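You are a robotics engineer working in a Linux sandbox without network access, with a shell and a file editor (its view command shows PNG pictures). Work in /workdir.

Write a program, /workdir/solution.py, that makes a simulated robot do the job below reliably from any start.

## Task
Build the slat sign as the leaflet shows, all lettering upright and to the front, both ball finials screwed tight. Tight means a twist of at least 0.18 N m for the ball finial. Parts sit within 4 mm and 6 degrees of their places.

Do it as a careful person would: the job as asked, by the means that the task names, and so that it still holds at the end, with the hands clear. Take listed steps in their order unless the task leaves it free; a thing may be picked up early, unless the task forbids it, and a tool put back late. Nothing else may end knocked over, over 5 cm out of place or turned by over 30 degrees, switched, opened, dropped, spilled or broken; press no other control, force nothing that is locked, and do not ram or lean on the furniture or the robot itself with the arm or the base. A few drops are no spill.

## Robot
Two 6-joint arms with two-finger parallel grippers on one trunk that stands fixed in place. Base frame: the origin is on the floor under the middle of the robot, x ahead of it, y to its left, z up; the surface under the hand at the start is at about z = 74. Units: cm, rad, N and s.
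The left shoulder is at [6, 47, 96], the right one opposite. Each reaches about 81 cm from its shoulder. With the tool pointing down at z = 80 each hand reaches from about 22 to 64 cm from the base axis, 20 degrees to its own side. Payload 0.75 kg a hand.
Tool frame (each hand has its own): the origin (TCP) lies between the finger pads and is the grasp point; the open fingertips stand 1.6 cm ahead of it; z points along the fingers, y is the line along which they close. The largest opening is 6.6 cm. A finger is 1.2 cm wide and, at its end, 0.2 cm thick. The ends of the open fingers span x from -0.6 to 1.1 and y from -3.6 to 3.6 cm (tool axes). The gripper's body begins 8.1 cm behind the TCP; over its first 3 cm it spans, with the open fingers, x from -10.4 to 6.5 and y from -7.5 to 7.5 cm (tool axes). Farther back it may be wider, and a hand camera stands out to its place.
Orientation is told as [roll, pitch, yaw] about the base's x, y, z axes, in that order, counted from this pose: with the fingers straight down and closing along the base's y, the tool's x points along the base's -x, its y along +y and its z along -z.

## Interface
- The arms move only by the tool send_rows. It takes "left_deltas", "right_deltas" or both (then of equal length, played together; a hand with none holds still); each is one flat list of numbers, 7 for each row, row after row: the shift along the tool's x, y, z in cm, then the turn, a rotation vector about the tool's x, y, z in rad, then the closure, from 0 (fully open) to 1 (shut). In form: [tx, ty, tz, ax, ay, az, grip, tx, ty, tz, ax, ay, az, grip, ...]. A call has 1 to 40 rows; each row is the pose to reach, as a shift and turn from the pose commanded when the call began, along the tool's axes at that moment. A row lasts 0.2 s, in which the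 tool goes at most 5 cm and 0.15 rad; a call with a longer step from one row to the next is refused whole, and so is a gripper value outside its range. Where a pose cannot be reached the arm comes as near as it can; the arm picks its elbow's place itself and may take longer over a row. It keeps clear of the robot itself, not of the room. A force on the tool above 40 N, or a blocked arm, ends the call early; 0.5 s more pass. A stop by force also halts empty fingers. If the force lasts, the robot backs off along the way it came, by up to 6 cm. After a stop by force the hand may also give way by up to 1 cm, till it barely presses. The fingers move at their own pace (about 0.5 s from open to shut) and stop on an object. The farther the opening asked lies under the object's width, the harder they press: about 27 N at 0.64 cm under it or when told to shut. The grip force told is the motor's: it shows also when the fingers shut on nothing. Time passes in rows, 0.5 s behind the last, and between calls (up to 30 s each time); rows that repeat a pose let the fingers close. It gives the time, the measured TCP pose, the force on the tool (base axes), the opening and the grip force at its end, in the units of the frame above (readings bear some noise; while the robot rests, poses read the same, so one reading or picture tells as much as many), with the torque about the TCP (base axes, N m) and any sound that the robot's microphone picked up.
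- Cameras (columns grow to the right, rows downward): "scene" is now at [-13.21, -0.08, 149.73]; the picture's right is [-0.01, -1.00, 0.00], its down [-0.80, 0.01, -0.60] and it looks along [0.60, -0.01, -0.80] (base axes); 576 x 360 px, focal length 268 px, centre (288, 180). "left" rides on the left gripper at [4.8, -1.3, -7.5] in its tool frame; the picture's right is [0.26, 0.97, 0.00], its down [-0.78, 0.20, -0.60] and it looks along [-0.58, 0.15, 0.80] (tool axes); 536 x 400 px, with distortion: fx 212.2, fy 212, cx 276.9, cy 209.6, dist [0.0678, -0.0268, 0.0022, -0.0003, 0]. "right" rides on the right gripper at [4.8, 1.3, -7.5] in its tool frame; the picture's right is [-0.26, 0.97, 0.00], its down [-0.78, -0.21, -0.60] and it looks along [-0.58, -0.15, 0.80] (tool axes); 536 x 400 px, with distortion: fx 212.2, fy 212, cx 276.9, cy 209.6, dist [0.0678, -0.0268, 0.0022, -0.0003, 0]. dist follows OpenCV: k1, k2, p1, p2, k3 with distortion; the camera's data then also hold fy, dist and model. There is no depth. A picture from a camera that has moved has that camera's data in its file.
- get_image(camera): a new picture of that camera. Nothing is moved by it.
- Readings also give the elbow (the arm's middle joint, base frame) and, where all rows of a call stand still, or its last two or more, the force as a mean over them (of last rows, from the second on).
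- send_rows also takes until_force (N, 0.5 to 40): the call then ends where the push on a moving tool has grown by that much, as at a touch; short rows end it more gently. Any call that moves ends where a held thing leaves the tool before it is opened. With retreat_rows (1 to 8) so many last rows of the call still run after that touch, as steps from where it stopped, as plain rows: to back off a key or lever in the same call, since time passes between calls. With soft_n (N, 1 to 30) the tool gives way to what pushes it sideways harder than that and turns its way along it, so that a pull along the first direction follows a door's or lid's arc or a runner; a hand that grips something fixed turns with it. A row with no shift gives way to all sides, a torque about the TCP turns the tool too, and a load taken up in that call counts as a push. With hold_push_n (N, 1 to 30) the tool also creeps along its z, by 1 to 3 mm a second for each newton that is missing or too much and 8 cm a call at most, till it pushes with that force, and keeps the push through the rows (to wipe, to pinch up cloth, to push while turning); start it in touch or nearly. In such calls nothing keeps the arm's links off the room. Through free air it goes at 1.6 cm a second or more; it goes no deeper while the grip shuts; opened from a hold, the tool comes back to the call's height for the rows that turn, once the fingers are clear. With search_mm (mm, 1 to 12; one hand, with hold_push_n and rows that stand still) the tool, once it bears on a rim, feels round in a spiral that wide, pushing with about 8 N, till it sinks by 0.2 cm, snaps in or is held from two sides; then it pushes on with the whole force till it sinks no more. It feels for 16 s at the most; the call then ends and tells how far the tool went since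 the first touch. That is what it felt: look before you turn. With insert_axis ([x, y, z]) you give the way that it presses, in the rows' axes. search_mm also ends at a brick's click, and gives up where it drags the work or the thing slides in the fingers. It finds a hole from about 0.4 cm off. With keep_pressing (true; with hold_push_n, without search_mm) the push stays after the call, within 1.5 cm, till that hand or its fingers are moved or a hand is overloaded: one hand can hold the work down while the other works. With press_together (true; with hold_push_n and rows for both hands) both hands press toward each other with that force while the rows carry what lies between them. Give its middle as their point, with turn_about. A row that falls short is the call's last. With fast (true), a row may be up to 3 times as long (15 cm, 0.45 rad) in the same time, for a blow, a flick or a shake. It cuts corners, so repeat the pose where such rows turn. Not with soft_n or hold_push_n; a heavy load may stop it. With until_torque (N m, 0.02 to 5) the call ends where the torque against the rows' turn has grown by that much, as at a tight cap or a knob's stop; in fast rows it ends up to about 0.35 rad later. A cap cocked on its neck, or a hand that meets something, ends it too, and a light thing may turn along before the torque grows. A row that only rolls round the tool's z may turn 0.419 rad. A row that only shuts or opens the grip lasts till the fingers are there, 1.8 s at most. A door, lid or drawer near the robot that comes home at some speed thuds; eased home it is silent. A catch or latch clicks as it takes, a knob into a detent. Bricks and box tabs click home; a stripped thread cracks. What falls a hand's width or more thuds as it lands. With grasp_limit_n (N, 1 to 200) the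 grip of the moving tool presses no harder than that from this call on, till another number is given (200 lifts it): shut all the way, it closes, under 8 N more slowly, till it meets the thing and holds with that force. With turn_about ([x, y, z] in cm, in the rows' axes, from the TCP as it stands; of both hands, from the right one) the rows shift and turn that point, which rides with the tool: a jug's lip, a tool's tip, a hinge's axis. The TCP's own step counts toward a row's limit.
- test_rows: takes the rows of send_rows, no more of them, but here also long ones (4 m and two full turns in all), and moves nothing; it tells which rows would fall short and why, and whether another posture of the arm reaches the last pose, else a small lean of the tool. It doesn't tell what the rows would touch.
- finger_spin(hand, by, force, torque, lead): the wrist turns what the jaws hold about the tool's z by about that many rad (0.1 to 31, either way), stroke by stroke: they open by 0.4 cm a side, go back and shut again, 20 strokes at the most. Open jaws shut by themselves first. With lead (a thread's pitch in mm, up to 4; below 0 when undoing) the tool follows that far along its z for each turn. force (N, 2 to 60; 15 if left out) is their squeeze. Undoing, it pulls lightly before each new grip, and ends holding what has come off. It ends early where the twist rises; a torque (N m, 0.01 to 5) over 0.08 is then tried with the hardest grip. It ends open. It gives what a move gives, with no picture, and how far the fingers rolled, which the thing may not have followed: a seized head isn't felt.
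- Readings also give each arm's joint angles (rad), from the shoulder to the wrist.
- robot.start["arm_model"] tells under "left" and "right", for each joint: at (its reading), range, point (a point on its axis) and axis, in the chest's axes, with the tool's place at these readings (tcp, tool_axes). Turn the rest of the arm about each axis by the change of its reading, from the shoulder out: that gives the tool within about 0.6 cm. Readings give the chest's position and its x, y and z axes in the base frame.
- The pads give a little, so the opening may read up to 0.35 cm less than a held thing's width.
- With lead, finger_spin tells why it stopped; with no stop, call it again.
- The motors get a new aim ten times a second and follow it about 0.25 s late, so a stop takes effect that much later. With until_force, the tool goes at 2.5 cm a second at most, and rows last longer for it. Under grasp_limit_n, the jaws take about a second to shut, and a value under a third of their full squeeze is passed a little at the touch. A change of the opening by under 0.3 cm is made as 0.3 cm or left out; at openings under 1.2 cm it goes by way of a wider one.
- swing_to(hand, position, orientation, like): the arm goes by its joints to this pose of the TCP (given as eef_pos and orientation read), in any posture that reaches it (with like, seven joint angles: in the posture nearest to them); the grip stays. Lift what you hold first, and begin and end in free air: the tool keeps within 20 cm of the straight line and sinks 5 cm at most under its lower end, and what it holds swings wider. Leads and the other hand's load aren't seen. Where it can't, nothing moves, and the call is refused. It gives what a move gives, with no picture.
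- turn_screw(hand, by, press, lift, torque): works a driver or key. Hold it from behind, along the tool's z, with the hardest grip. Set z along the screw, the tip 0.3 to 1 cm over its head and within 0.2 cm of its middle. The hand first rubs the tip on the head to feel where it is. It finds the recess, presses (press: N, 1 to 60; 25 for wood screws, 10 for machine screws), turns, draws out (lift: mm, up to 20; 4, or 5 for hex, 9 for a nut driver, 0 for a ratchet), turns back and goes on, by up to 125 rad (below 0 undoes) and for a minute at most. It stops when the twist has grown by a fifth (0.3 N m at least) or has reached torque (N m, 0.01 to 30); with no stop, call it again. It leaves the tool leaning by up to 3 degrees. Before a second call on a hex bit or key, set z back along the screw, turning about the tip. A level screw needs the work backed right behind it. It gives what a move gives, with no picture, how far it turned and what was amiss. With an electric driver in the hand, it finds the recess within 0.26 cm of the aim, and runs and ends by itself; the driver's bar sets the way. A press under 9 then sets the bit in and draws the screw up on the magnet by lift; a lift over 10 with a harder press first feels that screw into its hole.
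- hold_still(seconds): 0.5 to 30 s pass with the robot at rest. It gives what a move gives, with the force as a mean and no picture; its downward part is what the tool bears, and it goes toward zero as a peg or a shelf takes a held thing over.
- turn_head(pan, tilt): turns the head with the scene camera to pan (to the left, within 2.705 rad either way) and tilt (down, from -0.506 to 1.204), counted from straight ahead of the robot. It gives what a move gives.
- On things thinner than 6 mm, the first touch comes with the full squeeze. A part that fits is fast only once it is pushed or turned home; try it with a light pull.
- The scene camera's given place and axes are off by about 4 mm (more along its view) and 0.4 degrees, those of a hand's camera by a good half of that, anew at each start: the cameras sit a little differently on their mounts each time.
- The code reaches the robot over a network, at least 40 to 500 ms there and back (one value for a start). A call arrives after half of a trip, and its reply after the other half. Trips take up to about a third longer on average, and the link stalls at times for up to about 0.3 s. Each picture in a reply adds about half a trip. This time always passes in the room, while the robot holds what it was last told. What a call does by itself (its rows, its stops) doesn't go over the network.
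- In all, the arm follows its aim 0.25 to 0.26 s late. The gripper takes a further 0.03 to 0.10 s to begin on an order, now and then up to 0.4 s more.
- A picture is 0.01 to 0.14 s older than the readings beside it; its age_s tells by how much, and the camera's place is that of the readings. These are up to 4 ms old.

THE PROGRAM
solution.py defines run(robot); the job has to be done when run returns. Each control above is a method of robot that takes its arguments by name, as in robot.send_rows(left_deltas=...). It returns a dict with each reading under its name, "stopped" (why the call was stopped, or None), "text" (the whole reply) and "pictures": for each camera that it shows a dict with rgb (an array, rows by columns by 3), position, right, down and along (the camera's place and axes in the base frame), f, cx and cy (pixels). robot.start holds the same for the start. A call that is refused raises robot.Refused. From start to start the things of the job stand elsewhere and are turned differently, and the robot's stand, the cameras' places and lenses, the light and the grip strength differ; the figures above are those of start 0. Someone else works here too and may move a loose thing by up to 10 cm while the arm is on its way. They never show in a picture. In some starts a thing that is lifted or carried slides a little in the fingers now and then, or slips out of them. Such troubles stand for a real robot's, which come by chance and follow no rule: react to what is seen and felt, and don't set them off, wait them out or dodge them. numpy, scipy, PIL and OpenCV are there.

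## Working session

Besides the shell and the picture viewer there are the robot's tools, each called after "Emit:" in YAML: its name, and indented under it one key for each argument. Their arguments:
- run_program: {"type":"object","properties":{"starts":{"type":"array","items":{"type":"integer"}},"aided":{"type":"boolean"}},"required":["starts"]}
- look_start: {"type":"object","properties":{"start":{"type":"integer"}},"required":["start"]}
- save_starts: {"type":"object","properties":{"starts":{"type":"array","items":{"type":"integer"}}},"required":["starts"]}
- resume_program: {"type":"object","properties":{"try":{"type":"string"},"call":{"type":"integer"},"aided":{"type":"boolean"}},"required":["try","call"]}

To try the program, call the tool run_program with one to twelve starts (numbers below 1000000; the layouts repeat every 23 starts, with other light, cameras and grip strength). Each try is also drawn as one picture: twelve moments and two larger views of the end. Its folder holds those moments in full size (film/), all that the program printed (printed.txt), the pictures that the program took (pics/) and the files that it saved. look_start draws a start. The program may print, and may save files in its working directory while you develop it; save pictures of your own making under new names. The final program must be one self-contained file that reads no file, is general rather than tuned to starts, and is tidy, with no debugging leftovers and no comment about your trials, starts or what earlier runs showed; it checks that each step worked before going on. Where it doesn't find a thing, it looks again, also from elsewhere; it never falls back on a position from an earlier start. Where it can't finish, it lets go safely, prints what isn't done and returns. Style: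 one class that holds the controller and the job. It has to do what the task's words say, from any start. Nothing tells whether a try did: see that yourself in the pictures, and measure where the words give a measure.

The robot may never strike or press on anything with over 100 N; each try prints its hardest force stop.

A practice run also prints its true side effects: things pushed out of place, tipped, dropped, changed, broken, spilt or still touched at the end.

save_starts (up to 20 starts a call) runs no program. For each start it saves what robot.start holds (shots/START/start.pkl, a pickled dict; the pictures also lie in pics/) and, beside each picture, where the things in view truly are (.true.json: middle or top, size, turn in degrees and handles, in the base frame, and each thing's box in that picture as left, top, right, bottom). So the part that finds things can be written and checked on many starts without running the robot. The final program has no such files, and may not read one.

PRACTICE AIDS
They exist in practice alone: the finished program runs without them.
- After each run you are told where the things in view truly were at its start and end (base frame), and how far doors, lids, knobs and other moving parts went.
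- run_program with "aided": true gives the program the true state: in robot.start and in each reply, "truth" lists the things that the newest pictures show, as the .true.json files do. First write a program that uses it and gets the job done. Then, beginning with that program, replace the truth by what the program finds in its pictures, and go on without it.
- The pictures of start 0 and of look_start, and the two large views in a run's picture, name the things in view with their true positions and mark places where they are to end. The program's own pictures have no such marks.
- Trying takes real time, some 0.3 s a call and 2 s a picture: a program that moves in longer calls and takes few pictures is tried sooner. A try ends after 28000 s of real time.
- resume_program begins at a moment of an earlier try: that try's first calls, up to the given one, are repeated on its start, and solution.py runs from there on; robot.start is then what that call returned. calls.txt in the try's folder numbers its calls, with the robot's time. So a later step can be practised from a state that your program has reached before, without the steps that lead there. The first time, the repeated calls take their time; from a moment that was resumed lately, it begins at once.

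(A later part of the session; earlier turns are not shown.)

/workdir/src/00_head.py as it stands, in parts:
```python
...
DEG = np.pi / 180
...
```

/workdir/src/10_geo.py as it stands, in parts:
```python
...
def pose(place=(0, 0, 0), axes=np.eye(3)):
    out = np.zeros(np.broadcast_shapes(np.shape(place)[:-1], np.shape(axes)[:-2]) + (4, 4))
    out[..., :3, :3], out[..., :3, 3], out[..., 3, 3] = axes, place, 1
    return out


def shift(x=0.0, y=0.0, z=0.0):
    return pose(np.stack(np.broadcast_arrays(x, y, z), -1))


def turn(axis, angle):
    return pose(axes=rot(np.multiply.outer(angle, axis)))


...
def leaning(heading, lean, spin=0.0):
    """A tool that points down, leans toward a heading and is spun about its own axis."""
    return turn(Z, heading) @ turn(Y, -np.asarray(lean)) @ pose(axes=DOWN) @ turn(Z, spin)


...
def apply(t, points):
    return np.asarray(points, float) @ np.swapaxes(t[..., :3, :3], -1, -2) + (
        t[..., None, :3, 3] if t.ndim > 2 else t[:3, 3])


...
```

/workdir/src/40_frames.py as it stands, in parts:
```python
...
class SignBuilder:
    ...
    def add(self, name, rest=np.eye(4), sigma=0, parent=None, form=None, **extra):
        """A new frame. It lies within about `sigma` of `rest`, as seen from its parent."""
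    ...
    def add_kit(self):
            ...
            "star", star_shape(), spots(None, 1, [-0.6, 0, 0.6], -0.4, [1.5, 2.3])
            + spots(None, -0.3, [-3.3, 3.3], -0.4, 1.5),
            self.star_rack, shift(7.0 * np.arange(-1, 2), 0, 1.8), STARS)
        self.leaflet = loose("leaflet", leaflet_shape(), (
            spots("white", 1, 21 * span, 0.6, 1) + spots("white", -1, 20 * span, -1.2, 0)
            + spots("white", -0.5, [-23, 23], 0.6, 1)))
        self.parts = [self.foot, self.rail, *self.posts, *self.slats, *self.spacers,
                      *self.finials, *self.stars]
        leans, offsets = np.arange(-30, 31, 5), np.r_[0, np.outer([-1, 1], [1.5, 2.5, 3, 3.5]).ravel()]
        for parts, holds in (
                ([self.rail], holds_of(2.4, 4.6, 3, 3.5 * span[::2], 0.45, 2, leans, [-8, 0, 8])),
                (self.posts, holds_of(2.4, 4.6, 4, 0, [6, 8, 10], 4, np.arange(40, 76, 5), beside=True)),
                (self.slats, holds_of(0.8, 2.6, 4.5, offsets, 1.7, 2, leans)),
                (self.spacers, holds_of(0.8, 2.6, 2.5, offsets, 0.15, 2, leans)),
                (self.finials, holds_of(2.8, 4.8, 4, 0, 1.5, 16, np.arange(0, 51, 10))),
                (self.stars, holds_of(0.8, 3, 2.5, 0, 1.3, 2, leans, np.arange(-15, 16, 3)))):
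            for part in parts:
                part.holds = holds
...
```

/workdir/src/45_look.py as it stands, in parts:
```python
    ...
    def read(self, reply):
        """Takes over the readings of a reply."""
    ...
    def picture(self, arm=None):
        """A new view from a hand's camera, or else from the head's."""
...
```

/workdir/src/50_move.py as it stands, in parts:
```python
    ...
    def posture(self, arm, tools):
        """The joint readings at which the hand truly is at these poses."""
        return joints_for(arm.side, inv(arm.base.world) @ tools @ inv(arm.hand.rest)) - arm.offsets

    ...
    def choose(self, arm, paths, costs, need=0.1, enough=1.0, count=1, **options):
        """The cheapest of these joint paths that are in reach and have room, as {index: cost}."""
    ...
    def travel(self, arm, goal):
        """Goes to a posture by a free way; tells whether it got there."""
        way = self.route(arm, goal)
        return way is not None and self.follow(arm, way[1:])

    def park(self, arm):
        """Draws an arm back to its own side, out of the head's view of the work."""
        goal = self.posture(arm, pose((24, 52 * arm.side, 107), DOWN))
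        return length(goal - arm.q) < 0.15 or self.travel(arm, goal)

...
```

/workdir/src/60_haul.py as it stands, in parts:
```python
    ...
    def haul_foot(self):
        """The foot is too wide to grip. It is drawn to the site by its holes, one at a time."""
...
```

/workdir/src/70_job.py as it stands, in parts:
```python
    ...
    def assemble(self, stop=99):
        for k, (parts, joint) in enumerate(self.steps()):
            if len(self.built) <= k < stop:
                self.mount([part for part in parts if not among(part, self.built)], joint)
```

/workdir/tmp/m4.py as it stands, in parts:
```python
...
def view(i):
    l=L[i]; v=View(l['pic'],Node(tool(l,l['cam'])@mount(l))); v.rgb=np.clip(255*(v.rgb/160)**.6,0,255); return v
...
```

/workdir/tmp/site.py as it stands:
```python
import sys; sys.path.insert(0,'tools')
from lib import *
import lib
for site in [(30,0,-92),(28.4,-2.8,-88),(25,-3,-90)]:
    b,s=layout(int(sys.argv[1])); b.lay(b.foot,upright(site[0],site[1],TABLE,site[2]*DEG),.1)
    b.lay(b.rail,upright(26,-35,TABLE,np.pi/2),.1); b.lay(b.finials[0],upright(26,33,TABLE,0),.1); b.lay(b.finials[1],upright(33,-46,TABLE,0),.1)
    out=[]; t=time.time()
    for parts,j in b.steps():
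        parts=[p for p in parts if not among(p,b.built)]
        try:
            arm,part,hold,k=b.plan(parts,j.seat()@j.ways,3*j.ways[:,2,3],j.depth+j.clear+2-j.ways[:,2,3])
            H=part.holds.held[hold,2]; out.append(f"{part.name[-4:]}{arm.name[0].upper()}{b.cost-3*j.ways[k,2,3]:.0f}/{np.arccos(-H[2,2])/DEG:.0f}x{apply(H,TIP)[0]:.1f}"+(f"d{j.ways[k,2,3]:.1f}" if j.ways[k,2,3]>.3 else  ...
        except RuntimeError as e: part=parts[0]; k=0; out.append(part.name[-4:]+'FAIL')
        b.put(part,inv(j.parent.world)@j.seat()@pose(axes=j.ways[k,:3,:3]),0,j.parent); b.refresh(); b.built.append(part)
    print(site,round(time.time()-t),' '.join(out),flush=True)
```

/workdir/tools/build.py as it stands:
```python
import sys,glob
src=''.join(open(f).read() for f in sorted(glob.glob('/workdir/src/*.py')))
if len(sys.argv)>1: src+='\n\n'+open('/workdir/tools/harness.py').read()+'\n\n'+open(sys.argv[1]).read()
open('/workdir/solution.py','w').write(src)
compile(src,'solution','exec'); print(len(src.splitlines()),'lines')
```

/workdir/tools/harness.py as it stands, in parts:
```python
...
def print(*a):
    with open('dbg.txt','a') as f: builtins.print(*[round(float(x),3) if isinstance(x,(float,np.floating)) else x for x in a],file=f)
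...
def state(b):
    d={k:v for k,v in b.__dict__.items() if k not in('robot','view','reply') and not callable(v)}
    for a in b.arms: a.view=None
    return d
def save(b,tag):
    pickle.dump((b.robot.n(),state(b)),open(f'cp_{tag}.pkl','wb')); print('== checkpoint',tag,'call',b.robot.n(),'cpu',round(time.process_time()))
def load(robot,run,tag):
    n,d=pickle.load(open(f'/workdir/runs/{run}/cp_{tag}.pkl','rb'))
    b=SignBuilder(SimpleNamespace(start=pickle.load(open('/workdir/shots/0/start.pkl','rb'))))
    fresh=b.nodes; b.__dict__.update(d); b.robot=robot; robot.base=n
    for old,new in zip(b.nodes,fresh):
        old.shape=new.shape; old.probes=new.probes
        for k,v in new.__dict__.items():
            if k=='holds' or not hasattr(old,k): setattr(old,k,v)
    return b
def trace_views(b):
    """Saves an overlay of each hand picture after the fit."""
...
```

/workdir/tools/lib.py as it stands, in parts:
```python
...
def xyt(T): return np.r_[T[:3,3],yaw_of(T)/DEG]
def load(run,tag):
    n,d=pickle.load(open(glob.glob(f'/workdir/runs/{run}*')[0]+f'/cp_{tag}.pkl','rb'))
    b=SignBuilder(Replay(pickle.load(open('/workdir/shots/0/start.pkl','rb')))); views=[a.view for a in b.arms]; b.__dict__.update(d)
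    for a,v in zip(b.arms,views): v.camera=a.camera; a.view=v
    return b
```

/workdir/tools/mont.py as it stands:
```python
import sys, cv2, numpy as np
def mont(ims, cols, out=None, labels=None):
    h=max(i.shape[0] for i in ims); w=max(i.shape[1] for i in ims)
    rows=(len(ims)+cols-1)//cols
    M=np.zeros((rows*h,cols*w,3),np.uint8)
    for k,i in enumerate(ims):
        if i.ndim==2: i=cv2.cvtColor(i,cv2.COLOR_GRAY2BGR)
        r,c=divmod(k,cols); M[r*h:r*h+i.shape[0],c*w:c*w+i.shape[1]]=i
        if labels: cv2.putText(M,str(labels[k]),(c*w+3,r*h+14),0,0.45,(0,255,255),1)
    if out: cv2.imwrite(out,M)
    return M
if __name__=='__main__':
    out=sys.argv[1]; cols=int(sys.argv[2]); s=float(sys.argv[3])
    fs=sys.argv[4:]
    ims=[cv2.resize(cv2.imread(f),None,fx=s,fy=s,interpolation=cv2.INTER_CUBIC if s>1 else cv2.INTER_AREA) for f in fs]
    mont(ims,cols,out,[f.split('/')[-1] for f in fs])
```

```bash
cd /workdir && python - <<'EOF'
def sub(f,a,b,n=1):
    s=open(f).read(); assert a in s,(f,a); open(f,'w').write(s.replace(a,b,n))
sub('src/40_frames.py','''        leans, offsets = np.arange(-30, 31, 5), np.r_[0, np.outer([-1, 1], [1.5, 2.5, 3, 3.5]).ravel()]
''','''        leans, offsets = (np.unique(np.outer([-1, 1], sizes)) for sizes in (
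            [0, 5, 10, 15, 20, 27, 30], [0, 1.5, 3, 3.8, 4.5]))
''')
EOF
python tmp/site.py 22
cat > tmp/x5.py <<'EOF'
def main(robot):
    b=load(robot,'019_start0','haul'); trace_views(b); f=b.foot
    for a in b.arms: b.park(a); a.view=b.picture(a)
    b.haul_foot(); save(b,'haul'); print(xyt(f.world))
    b.assemble(4)
EOF
python tools/build.py tmp/x5.py
```

```text
(30, 0, -92) 8 postL13/65x-0.0 postL3/40x0.0 acerR9/27x-3.8d6.5 slatL3/5x-3.8d7.9 acerR4/20x3.0d4.4 slatL6/27x4.5d1.6 acerR4/20x3.0d0.9 slatL2/10x3.0 acerR0/0x0.0 slatL0/0x0.0 acerR0/0x0.0 slatL0/0x0.0 railR11/0x0.0 nialL0/0x0.0 nialR0/0x0.0 starR6/15x0.0 starR5/5x0.0 starR6/5x0.0
(28.4, -2.8, -88) 9 postL30/60x-0.0 postL3/40x0.0 acerR9/27x3.8d6.5 slatL4/27x4.5d5.8 acerR4/20x-3.0d4.4 slatL4/20x3.0d2.3 acerR4/20x-3.0d0.9 slatL3/15x3.0 acerR0/0x0.0 slatL0/5x0.0 acerR0/0x0.0 slatL0/5x0.0 railR11/0x0.0 nialL0/0x0.0 nialR0/0x0.0 starR6/5x0.0 starR5/0x0.0 starR6/5x0.0
(25, -3, -90) 9 postL22/60x-0.0 postL3/40x0.0 acerR9/27x-3.8d6.5 slatL4/20x3.0d5.8 acerR4/20x3.0d4.4 slatL4/20x3.0d2.3 acerR4/20x-3.0d0.9 slatL2/10x3.0 acerR0/0x0.0 slatL0/5x0.0 acerR0/0x0.0 slatL0/5x0.0 railR11/0x0.0 nialL0/0x0.0 nialR0/0x0.0 starR6/5x0.0 starR5/0x0.0 starR6/5x0.0
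1746 lines
```

Emit:
resume_program:
  try: "019_start0"
  call: 131

```text
start 0: the program ran to its end; ended at 329 s after 38 calls; force stops 0; side effects: slat post1 is still touched; slat post1 does not stay where it was left; picture: runs/022_start0/film.png
truly, at the start (base frame, cm): sign foot middle [63.0, -7.2, 75.8], turned -77.0 degrees; grooved post middle [66.1, 19.7, 86.5], turned -79.0 degrees; grooved post middle [67.6, 11.8, 86.5], turned 101.0 degrees; spacer strip middle [37.9, -31.7, 75.6], turned -87.0 degrees; green slat middle [46.9, 15.3, 75.9], turned -80.0 degrees; spacer strip middle [41.8, -31.5, 75.6], turned -87.0 degrees; blue slat middle [35.1, 13.3, 75.9], turned -80.0 degrees; spacer strip middle [45.7, -31.2, 75.6], turned -87.0 degrees; white slat middle [50.8, 16.0, 75.9], turned -80.0 degrees; spacer strip middle [49.6, -31.0, 75.6], turned -87.0 degrees; yellow slat middle [39.0, 14.0, 75.9], turned -80.0 degrees; spacer strip middle [53.5, -30.8, 75.6], turned -87.0 degrees; red slat middle [42.9, 14.7, 75.9], turned -80.0 degrees; cross rail middle [50.2, -6.5, 74.7], turned -99.0 degrees; red star middle [64.0, -33.4, 77.3], turned -77.0 degrees; white star middle [65.6, -40.2, 77.3], turned -77.0 degrees
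truly, at the end (base frame, cm): sign foot middle [27.8, -1.1, 75.8], turned -85.0 degrees; grooved post middle [65.9, 19.8, 86.5], turned -81.0 degrees; grooved post middle [28.5, -9.8, 90.9], turned 95.0 degrees; spacer strip middle [37.9, -31.7, 75.6], turned -87.0 degrees; green slat middle [46.9, 15.3, 75.9], turned -80.0 degrees; spacer strip middle [41.8, -31.5, 75.6], turned -87.0 degrees; blue slat middle [35.1, 13.3, 75.9], turned -80.0 degrees; spacer strip middle [45.7, -31.2, 75.6], turned -87.0 degrees; white slat middle [50.8, 16.0, 75.9], turned -80.0 degrees; spacer strip middle [49.6, -31.0, 75.6], turned -87.0 degrees; yellow slat middle [39.0, 14.0, 75.9], turned -80.0 degrees; spacer strip middle [53.5, -30.8, 75.6], turned -87.0 degrees; red slat middle [42.9, 14.7, 75.9], turned -80.0 degrees; cross rail middle [26.6, -35.2, 74.7], turned 90.0 degrees; red star middle [64.0, -33.4, 77.3], turned -77.0 degrees; white star middle [65.6, -40.2, 77.3], turned -77.0 degrees

    points, eye = turned[:, 0] + worlds[:, :3, 3], view.camera.world[:3, 3]
                                                   ^^^^^^^^^^^
AttributeError: 'NoneType' object has no attribute 'camera'
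```

```bash
cd /workdir && d=$(ls -d runs/* | tail -1) && echo $d && cat $d/dbg.txt | cut -c1-250 | sed 's/np.float64//g; s/np.int64//g'
```

```text
runs/022_start0
haul -1 left [-1.3   0.75 -0.  ] [-1.39  1.12  0.  ] 9.19 [ 27.5   -1.45  74.   -84.04]
    [ 27.69  -1.6   74.   -84.  ] [-9.07 -0.2   2.88] [8.6, -10.2, 1.9]
haul -1 left [ 0.75  1.3  -0.  ] [0.06 0.93 0.  ] 11.198 [ 27.68  -0.68  74.   -84.42]
    [ 27.65  -0.87  74.   -84.81] [-9.13 -0.04  3.07] [-2.2, -10.4, 1.7]
== checkpoint haul call 155 cpu 7
[ 27.65  -0.87  74.   -84.81]
plan post left 92 [-0.   -0.7  10.    1.58  1.58 -0.91] 0.0
take post left short [ 0.08 -0.03 -0.12] width 2.3
   held 1 2.3 [ 0.25  0.02  1.54  0.01 -0.01 -0.  ]
== checkpoint 0held call 166 cpu 8
own 2 [ 0.2   0.03  1.55  0.01 -0.   -0.  ]
Traceback (most recent call last):
  File "solution.py", line 1731, in run
    try: main(r)
         ~~~~^^^
  File "solution.py", line 1746, in main
    b.assemble(4)
    ~~~~~~~~~~^^^
  File "solution.py", line 1674, in assemble
    self.mount([part for part in parts if not among(part, self.built)], joint)
    ~~~~~~~~~~^^^^^^^^^^^^^^^^^^^^^^^^^^^^^^^^^^^^^^^^^^^^^^^^^^^^^^^^^^^^^^^^
  File "solution.py", line 1599, in mount
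    self.enter(arm, part, joint, joint.ways[k])
    ~~~~~~~~~~^^^^^^^^^^^^^^^^^^^^^^^^^^^^^^^^^
  File "solution.py", line 1580, in enter
    self.travel(arm.other, self.vantage(arm.other, part, joint.supports, joint.points))
                           ~~~~~~~~~~~~^^^^^^^^^^^^^^^^^^^^^^^^^^^^^^^^^^^^^^^^^^^^^^^
  File "solution.py", line 1541, in vantage
    marks = marks_of(arm.view, nodes, self.blockers())
  File "solution.py", line 502, in marks_of
    points, eye = turned[:, 0] + worlds[:, :3, 3], view.camera.world[:3, 3]
                                                   ^^^^^^^^^^^
AttributeError: 'NoneType' object has no attribute 'camera'

calls 169 cpu 8
```

```bash
cd /workdir && python - <<'EOF'
def sub(f,a,b,n=1):
    s=open(f).read(); assert a in s,(f,a); open(f,'w').write(s.replace(a,b,n))
sub('tools/harness.py',"    for a in b.arms: a.view=None\n","    for a in b.arms: a.view.rgb=a.view.image=a.view.oriented=a.view.tints=None\n")
sub('tools/harness.py',"    fresh=b.nodes;","    views=[a.view for a in b.arms]; fresh=b.nodes;")
sub('tools/harness.py',"    for old,new in zip(b.nodes,fresh):","    for a,v in zip(b.arms,views):\n        if a.view is None: a.view=v; v.camera=a.camera\n    for old,new in zip(b.nodes,fresh):")
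EOF
cat > tools/res.sh <<'EOF'
#!/bin/bash
# res.sh RUN TAG "python statements"  -> builds solution.py that resumes from that checkpoint
cd /workdir; d=$(basename $(ls -d runs/$1* | head -1))
printf "def main(robot):\n    b=load(robot,'$d','$2'); trace_views(b)\n    $3\n" > tmp/xr.py
python tools/build.py tmp/xr.py >/dev/null; echo $d $(grep "checkpoint $2 " runs/$d/dbg.txt runs/$d/printed.txt -h)
EOF
cat > tools/dbg.sh <<'EOF'
#!/bin/bash
cd /workdir; d=$(ls -d runs/${1}* | tail -1); echo $d; sed 's/np.float64//g; s/np.int64//g; s/  */ /g; s/\[ /[/g; s/ \]/]/g; s/-0\. /0 /g' $d/dbg.txt | cut -c1-${W:-220}
EOF
chmod +x tools/*.sh; tools/res.sh 022 haul "b.assemble(4)"
```

```text
022_start0 == checkpoint haul call 155 cpu 7
```

Emit:
resume_program:
  try: "022_start0"
  call: 155

```text
start 0: the program ran to its end; ended at 603 s after 156 calls; force stops 0; side effects: none; picture: runs/023_start0/film.png
truly, at the start (base frame, cm): sign foot middle [63.0, -7.2, 75.8], turned -77.0 degrees; grooved post middle [66.1, 19.7, 86.5], turned -79.0 degrees; grooved post middle [67.6, 11.8, 86.5], turned 101.0 degrees; spacer strip middle [37.9, -31.7, 75.6], turned -87.0 degrees; green slat middle [46.9, 15.3, 75.9], turned -80.0 degrees; spacer strip middle [41.8, -31.5, 75.6], turned -87.0 degrees; blue slat middle [35.1, 13.3, 75.9], turned -80.0 degrees; spacer strip middle [45.7, -31.2, 75.6], turned -87.0 degrees; white slat middle [50.8, 16.0, 75.9], turned -80.0 degrees; spacer strip middle [49.6, -31.0, 75.6], turned -87.0 degrees; yellow slat middle [39.0, 14.0, 75.9], turned -80.0 degrees; spacer strip middle [53.5, -30.8, 75.6], turned -87.0 degrees; red slat middle [42.9, 14.7, 75.9], turned -80.0 degrees; cross rail middle [50.2, -6.5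, 74.7], turned -99.0 degrees; red star middle [64.0, -33.4, 77.3], turned -77.0 degrees; white star middle [65.6, -40.2, 77.3], turned -77.0 degrees
truly, at the end (base frame, cm): sign foot middle [27.8, -1.1, 75.8], turned -85.0 degrees; grooved post middle [27.0, 8.0, 86.9], turned -85.0 degrees; grooved post middle [28.6, -10.2, 86.9], turned 95.0 degrees; spacer strip middle [37.9, -31.7, 75.6], turned -87.0 degrees; green slat middle [27.8, -1.2, 81.9], turned -85.0 degrees; spacer strip middle [41.8, -31.5, 75.6], turned -87.0 degrees; blue slat middle [34.9, 13.4, 75.9], turned -81.0 degrees; spacer strip middle [45.7, -31.2, 75.6], turned -87.0 degrees; white slat middle [50.7, 16.0, 75.9], turned -81.0 degrees; spacer strip middle [49.6, -31.0, 75.6], turned -87.0 degrees; yellow slat middle [38.9, 14.0, 75.9], turned -81.0 degrees; spacer strip middle [27.9, -0.7, 80.2], turned 95.0 degrees; red slat middle [42.8, 14.7, 75.9], turned -81.0 degrees; cross rail middle [26.6, -35.2, 74.7], turned 90.0 degrees; red star middle [64.0, -33.4, 77.3], turned -77.0 degrees; white star middle [65.6, -40.2, 77.3], turned -77.0 degrees
```

```bash
cd /workdir && tools/dbg.sh
```

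```text
runs/023_start0
plan post left 92 [0 -0.7 10. 1.58 1.58 -0.91] 0.0
take post left short [0.04 0 -0.01] width 2.32
 held 1 2.32 [0.25 0.02 1.54 0. -0.01 -0.]
== checkpoint 0held call 167 cpu 1
own 2 [0.21 0.03 1.54 0 0 -0.]
vantage [0.67 1.01] [(0), (160.0), (40.0), (180.0), (14)]
# 182 seen 2 miss [[0.02, 0.04, -0.06]] [0.07 -0.63 -0.16] [0.29 0.42 0.57 0.07 0.03 0.05]
# 184 in 2 [-0.13 0.07 -0.28] [-0.7, -0.7, 2.5] [[-0.05, -0.12, -0.6]]
== checkpoint 0in call 184 cpu 2
down [-0.15 0.07 -0.42] [-0.9, -1.9, 4.6] [-0.14 -0.26 0.42 0 0 -0.]
push [0.04 0.04 -0.28] [-0.9, 7.6, 10.7] [-0.06 0.03 -0.]
# 190 after 2 [0. 0. 0.02 -0.01 -0.07 0.18]
== checkpoint 1 call 190 cpu 2
plan post left 72 [0. 0.7 10. -1.82 1.82 0.66] 0.0
take post left short [-0.05 0.04 -0.12] width 2.32
 held 1 2.32 [0.27 -0.01 1.58 0.01 -0.01 0.]
== checkpoint 1held call 203 cpu 3
own 2 [0.27 -0.01 1.59 0.01 -0.01 0.]
vantage [0.76 0.92] [(0), (119.99999999999999), (40.0), (90.0), (18)]
# 217 seen 2 miss [[-0.01, 0.0, 0.01]] [0.29 1.13 0.6] [0.4 0.28 0.67 0.03 0.03 0.05]
# 219 in 2 [-0.06 -0.03 -0.04] [0.1, -0.5, 1.9] [[0.03, 0.04, -1.01]]
== checkpoint 1in call 219 cpu 4
down [-0.06 0. -0.09] [0.5, -0.5, 4.6] [0.04 0.08 0.09 0.01 0. 0.01]
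push [0.1 0.03 -0.03] [0.5, 2.8, 12.0] [-0.01 0 0.01]
# 225 after 2 [0.01 0.01 0. -0.45 0.04 0.63]
== checkpoint 2 call 225 cpu 5
plan spacer right 193 [3.8 0. 0.15 0. 2.67 0.] 6.5
take spacer right short [-0.05 -0.03 -0.04] width 0.68
 held 1 0.68 [0.27 -0.01 1.63 0. 0. -0.]
== checkpoint 2held call 237 cpu 10
own 2 [0.28 -0.01 1.66 0.01 0.01 -0.]
vantage [1.15 1.67] [(1), (340.0), (55.0), (180.0), (14)]
# 253 seen 3 miss [[-0.02, -0.05, -2.65], [-0.14, -0.06, -2.73]] [-0.12 -0.26 -0.41] [0.46 0.81 0.5 0.13 0.04 0.09]
# 258 seen 3 miss [[0.03, -0.03, -0.04], [0.04, -0.03, 0.07]] [0.25 0.35 0.02] [0.46 0.75 0.54 0.12 0.04 0.08]
# 260 in 2 [0.01 -0.22 -0.48] [0.3, -0.3, 3.4] [[0.35, 0.27, -1.66], [0.26, -0.18, 0.02]]
== checkpoint 2in call 260 cpu 11
down [-0.04 -0.14 -0.21] [-0.3, -0.7, 3.8] [0.16 -0.09 0.21 -0.01 -0.01 0.]
# 267 after 1 [0 0. 0. 0 0. 0.]
== checkpoint 3 call 267 cpu 12
plan green slat left 193 [3.8 0. 1.7 0. 2.67 0.] 4.4
take green slat left short [0.02 -0.08 -0.02] width 0.68
 held 1 0.68 [0.21 -0.03 1.52 -0.02 0.03 0.]
== checkpoint 3held call 280 cpu 13
own 2 [0.18 -0.03 1.47 -0.02 0.03 0.]
vantage [1.04 1.49] [(1), (40.0), (85.0), (270.0), (14)]
# 295 seen 3 miss [[0.01, 0.03, -2.64], [-0.01, 0.02, -2.7]] [-0.16 -0.18 0.07] [0.65 0.71 0.44 0.08 0.05 0.08]
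# 302 seen 3 miss [[-0.0, -0.04, -0.06], [-0.0, -0.04, -0.08]] [-0.05 -0.08 0.] [0.64 0.71 0.41 0.08 0.04 0.07]
# 304 in 3 [-0.07 0.07 -0.18] [0.6, -1.6, 2.6] [[0.03, -0.05, -0.91], [0.03, 0.22, -0.71]]
== checkpoint 3in call 304 cpu 14
down [-0.02 -0.05 -0.01] [-0.1, -2.7, 2.9] [-0.01 0.02 0.01 0. -0.01 0.]
# 311 after 1 [0. 0 0. 0 0. -0.]
== checkpoint 4 call 311 cpu 15
calls 311 cpu 14
```

```bash
cd /workdir/runs/023_start0 && python ../../tools/mont.py ../../tmp/a.png 2 0.75 v0258.jpg v0260.jpg v0267.jpg v0302.jpg v0304.jpg v0311.jpg
```

```text
(no output)
```

View /workdir/tmp/a.png

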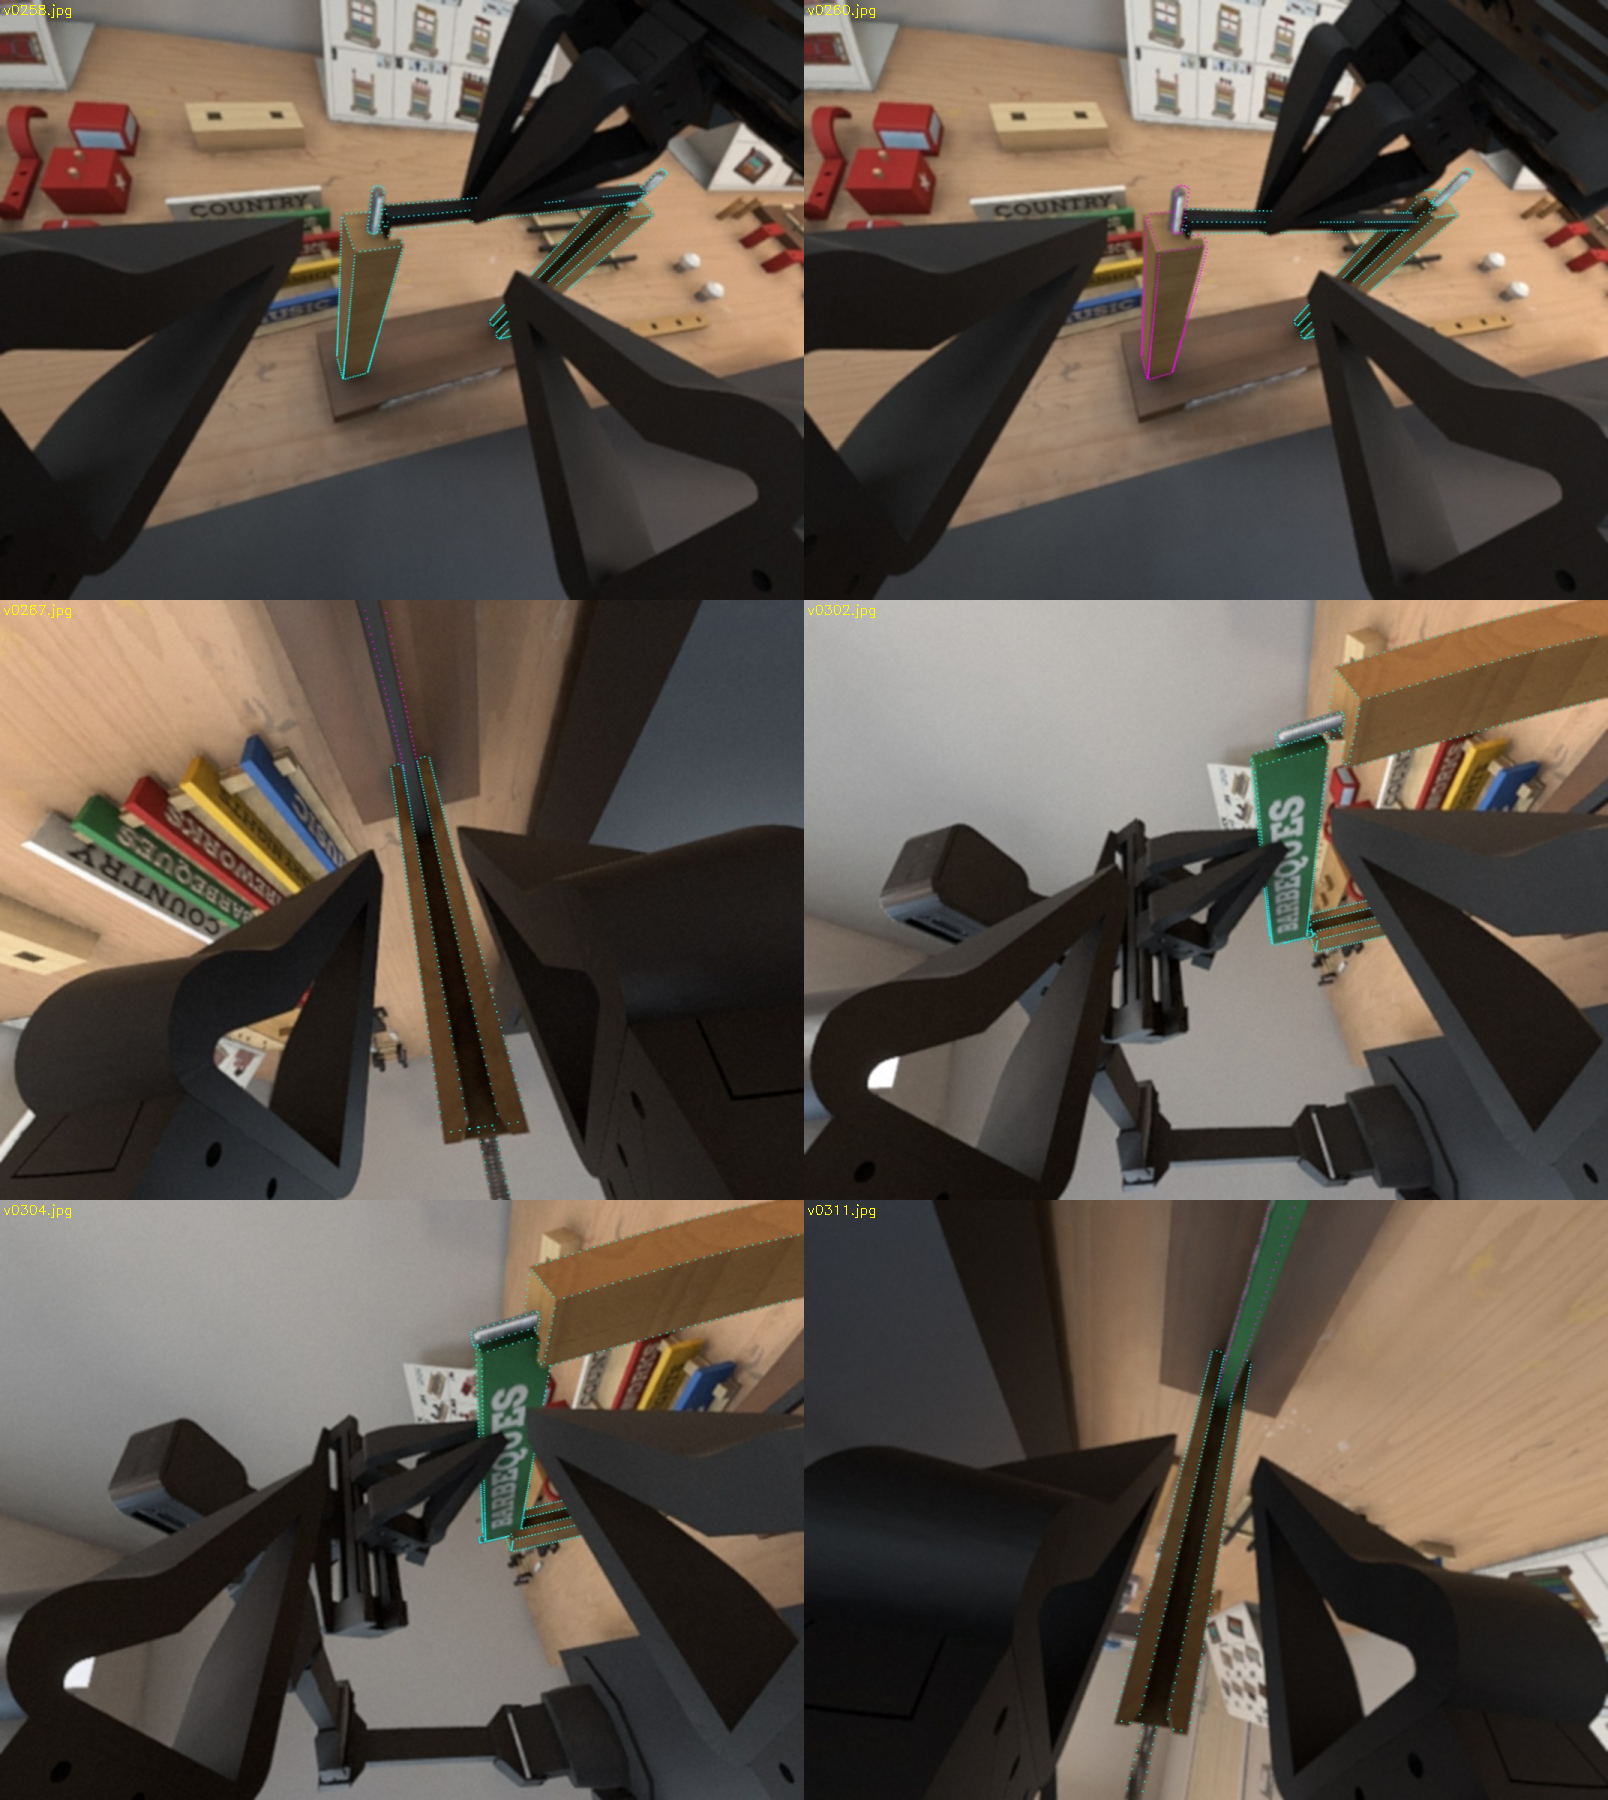

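```bash
cd /workdir && python - <<'EOF'
import json,glob,cv2
T=json.load(open(sorted(glob.glob('shots/0/pics/*scene.true.json'))[0]))
seen=set()
for t in (T if isinstance(T,list) else T['things']):
    if t['name'] not in seen and ('post' in t['name'] or 'foot' in t['name'] or 'spacer' in t['name'] or 'green' in t['name'] or 'rail' in t['name'] or 'red star' in t['name']): seen.add(t['name']); print(t)
im=cv2.imread('runs/023_start0/film.png'); a=cv2.resize(im[700:950,200:480],None,fx=3,fy=3,interpolation=cv2.INTER_CUBIC)
b=cv2.resize(cv2.imread('runs/023_start0/v0258.jpg')[220:400,420:620],(833,750),interpolation=cv2.INTER_CUBIC)
cv2.imwrite('tmp/a.png',cv2.hconcat([a,b]))
EOF
```

```text
{'name': 'sign foot', 'centre': [63.0, -7.2, 75.8], 'size': [23.0, 8.6, 3.6], 'yaw': -77.0, 'tilt': 0, 'foot_top_z': [74.0, 77.6], 'box': [273, 124, 336, 153]}
{'name': 'grooved post', 'centre': [66.1, 19.7, 86.5], 'size': [2.4, 2.4, 23.6], 'yaw': -79.0, 'tilt': 0, 'foot_top_z': [74.7, 98.3], 'box': [223, 81, 237, 121]}
{'name': 'spacer strip', 'centre': [37.9, -31.7, 75.6], 'size': [16.8, 0.8, 0.8], 'yaw': -87.0, 'tilt': 0, 'foot_top_z': [75.2, 76.0], 'box': [356, 187, 406, 192]}
{'name': 'green slat', 'centre': [46.9, 15.3, 75.9], 'size': [16.8, 0.8, 2.9], 'yaw': -80.0, 'tilt': 0, 'foot_top_z': [74.5, 77.4], 'box': [217, 163, 266, 176]}
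{'name': 'cross rail', 'centre': [50.2, -6.5, 74.7], 'size': [21.2, 2.4, 1.4], 'yaw': -99.0, 'tilt': 0, 'foot_top_z': [74.0, 75.4], 'box': [275, 157, 333, 171]}
{'name': 'red star', 'centre': [64.0, -33.4, 77.3], 'size': [4.2, 0.8, 5.2], 'yaw': -77.0, 'tilt': 0, 'foot_top_z': [74.7, 79.9], 'box': [368, 126, 378, 135]}
```

View /workdir/tmp/a.png

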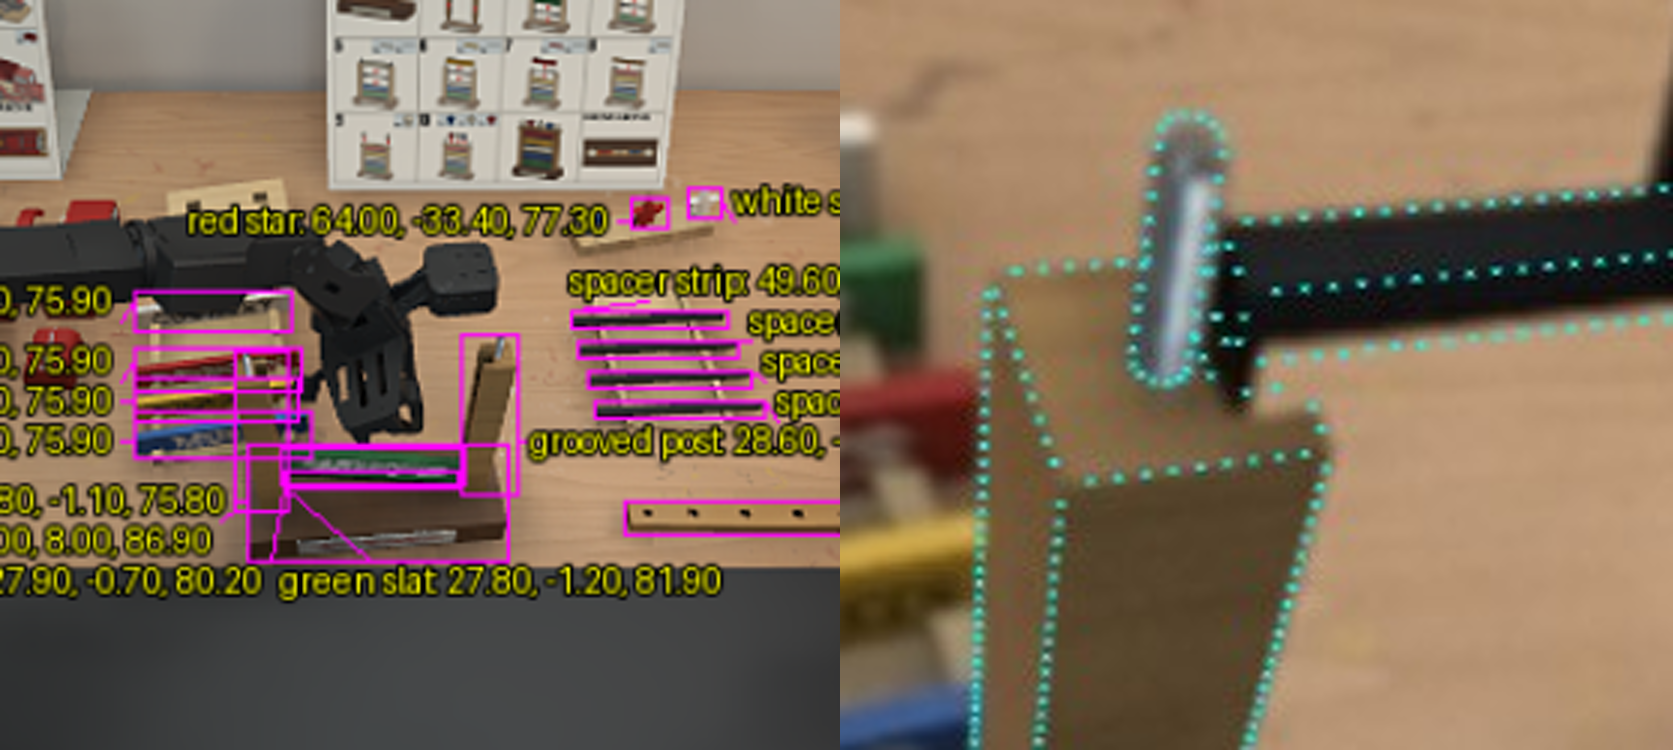

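```bash
cd /workdir && cat > tmp/x6.py <<'EOF'
def main(robot):
    b=load(robot,'023_start0','4'); f=b.foot
    b.park(b.left); a=b.right
    for k,(y,z,h,l,d) in enumerate([(0,5,20,65,19),(8,4,70,60,15),(-8,4,70,60,17),(0,14,20,75,22)]):
        T=pose(apply(f.world,[y,0,z]))@leaning(h*DEG,l*DEG,np.array([0,np.pi-.01]))@shift(z=-d)@turn(Y,12*DEG)@pose(-a.lens[:3,3])
        q=b.posture(a,T); c=b.choose(a,q[:,None],np.zeros(2),need=.6)
        if c:
            b.travel(a,q[list(c)[0]]); v=b.picture(a); cv2.imwrite(f'c{k}.png',v.rgb[:,:,::-1])
    b.park(a); v=b.picture(); cv2.imwrite('c9.png',v.rgb[:,:,::-1])
    for t in robot.truth:
        if t['centre'][0]<32: print(t)
EOF
python tools/build.py tmp/x6.py
```

```text
1754 lines
```

Emit:
resume_program:
  try: "023_start0"
  call: 311
  aided: true

```text
start 0: the program ran to its end; ended at 642 s after 11 calls; force stops 0; side effects: none; picture: runs/024_start0/film.png
truly, at the start (base frame, cm): sign foot middle [63.0, -7.2, 75.8], turned -77.0 degrees; grooved post middle [66.1, 19.7, 86.5], turned -79.0 degrees; grooved post middle [67.6, 11.8, 86.5], turned 101.0 degrees; spacer strip middle [37.9, -31.7, 75.6], turned -87.0 degrees; green slat middle [46.9, 15.3, 75.9], turned -80.0 degrees; spacer strip middle [41.8, -31.5, 75.6], turned -87.0 degrees; blue slat middle [35.1, 13.3, 75.9], turned -80.0 degrees; spacer strip middle [45.7, -31.2, 75.6], turned -87.0 degrees; white slat middle [50.8, 16.0, 75.9], turned -80.0 degrees; spacer strip middle [49.6, -31.0, 75.6], turned -87.0 degrees; yellow slat middle [39.0, 14.0, 75.9], turned -80.0 degrees; spacer strip middle [53.5, -30.8, 75.6], turned -87.0 degrees; red slat middle [42.9, 14.7, 75.9], turned -80.0 degrees; cross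 rail middle [50.2, -6.5, 74.7], turned -99.0 degrees; red star middle [64.0, -33.4, 77.3], turned -77.0 degrees; white star middle [65.6, -40.2, 77.3], turned -77.0 degrees
truly, at the end (base frame, cm): sign foot middle [27.8, -1.1, 75.8], turned -85.0 degrees; grooved post middle [27.0, 8.0, 86.9], turned -85.0 degrees; grooved post middle [28.6, -10.2, 86.9], turned 95.0 degrees; spacer strip middle [37.9, -31.7, 75.6], turned -87.0 degrees; green slat middle [27.8, -1.2, 81.9], turned -85.0 degrees; spacer strip middle [41.8, -31.5, 75.6], turned -87.0 degrees; blue slat middle [34.9, 13.4, 75.9], turned -81.0 degrees; spacer strip middle [45.7, -31.2, 75.6], turned -87.0 degrees; white slat middle [50.7, 16.0, 75.9], turned -81.0 degrees; spacer strip middle [49.6, -31.0, 75.6], turned -87.0 degrees; yellow slat middle [38.9, 14.0, 75.9], turned -81.0 degrees; spacer strip middle [27.9, -0.7, 80.2], turned 95.0 degrees; red slat middle [42.8, 14.7, 75.9], turned -81.0 degrees; cross rail middle [26.6, -35.2, 74.7], turned 90.0 degrees; red star middle [64.0, -33.4, 77.3], turned -77.0 degrees; white star middle [65.6, -40.2, 77.3], turned -77.0 degrees
[ WARN:0@185.971] global loadsave.cpp:1063 imwrite_ Unsupported depth image for selected encoder is fallbacked to CV_8U.
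```

```bash
cd /workdir && tools/dbg.sh; cd runs/024_start0 && python ../../tools/mont.py ../../tmp/a.png 2 1.5 c[0-3].png
```

```text
runs/024_start0
{'name': 'sign foot', 'centre': [27.8, -1.1, 75.8], 'size': [23.0, 8.6, 3.6], 'yaw': -85.0, 'tilt': 0, 'foot_top_z': [74.0, 77.6]}
{'name': 'grooved post', 'centre': [27.0, 8.0, 86.9], 'size': [2.4, 2.4, 23.6], 'yaw': -85.0, 'tilt': 1, 'foot_top_z': [75.1, 98.7]}
{'name': 'grooved post', 'centre': [28.6, -10.2, 86.9], 'size': [2.4, 2.4, 23.6], 'yaw': 95.0, 'tilt': 1, 'foot_top_z': [75.1, 98.7]}
{'name': 'green slat', 'centre': [27.8, -1.2, 81.9], 'size': [16.8, 0.8, 2.9], 'yaw': -85.0, 'tilt': 15, 'foot_top_z': [78.4, 85.5]}
{'name': 'spacer strip', 'centre': [27.9, -0.7, 80.2], 'size': [16.8, 0.8, 0.8], 'yaw': 95.0, 'tilt': 15, 'foot_top_z': [77.6, 82.7]}
{'name': 'cross rail', 'centre': [26.6, -35.2, 74.7], 'size': [21.2, 2.4, 1.4], 'yaw': 90.0, 'tilt': 0, 'foot_top_z': [74.0, 75.4]}
calls 322 cpu 1
```

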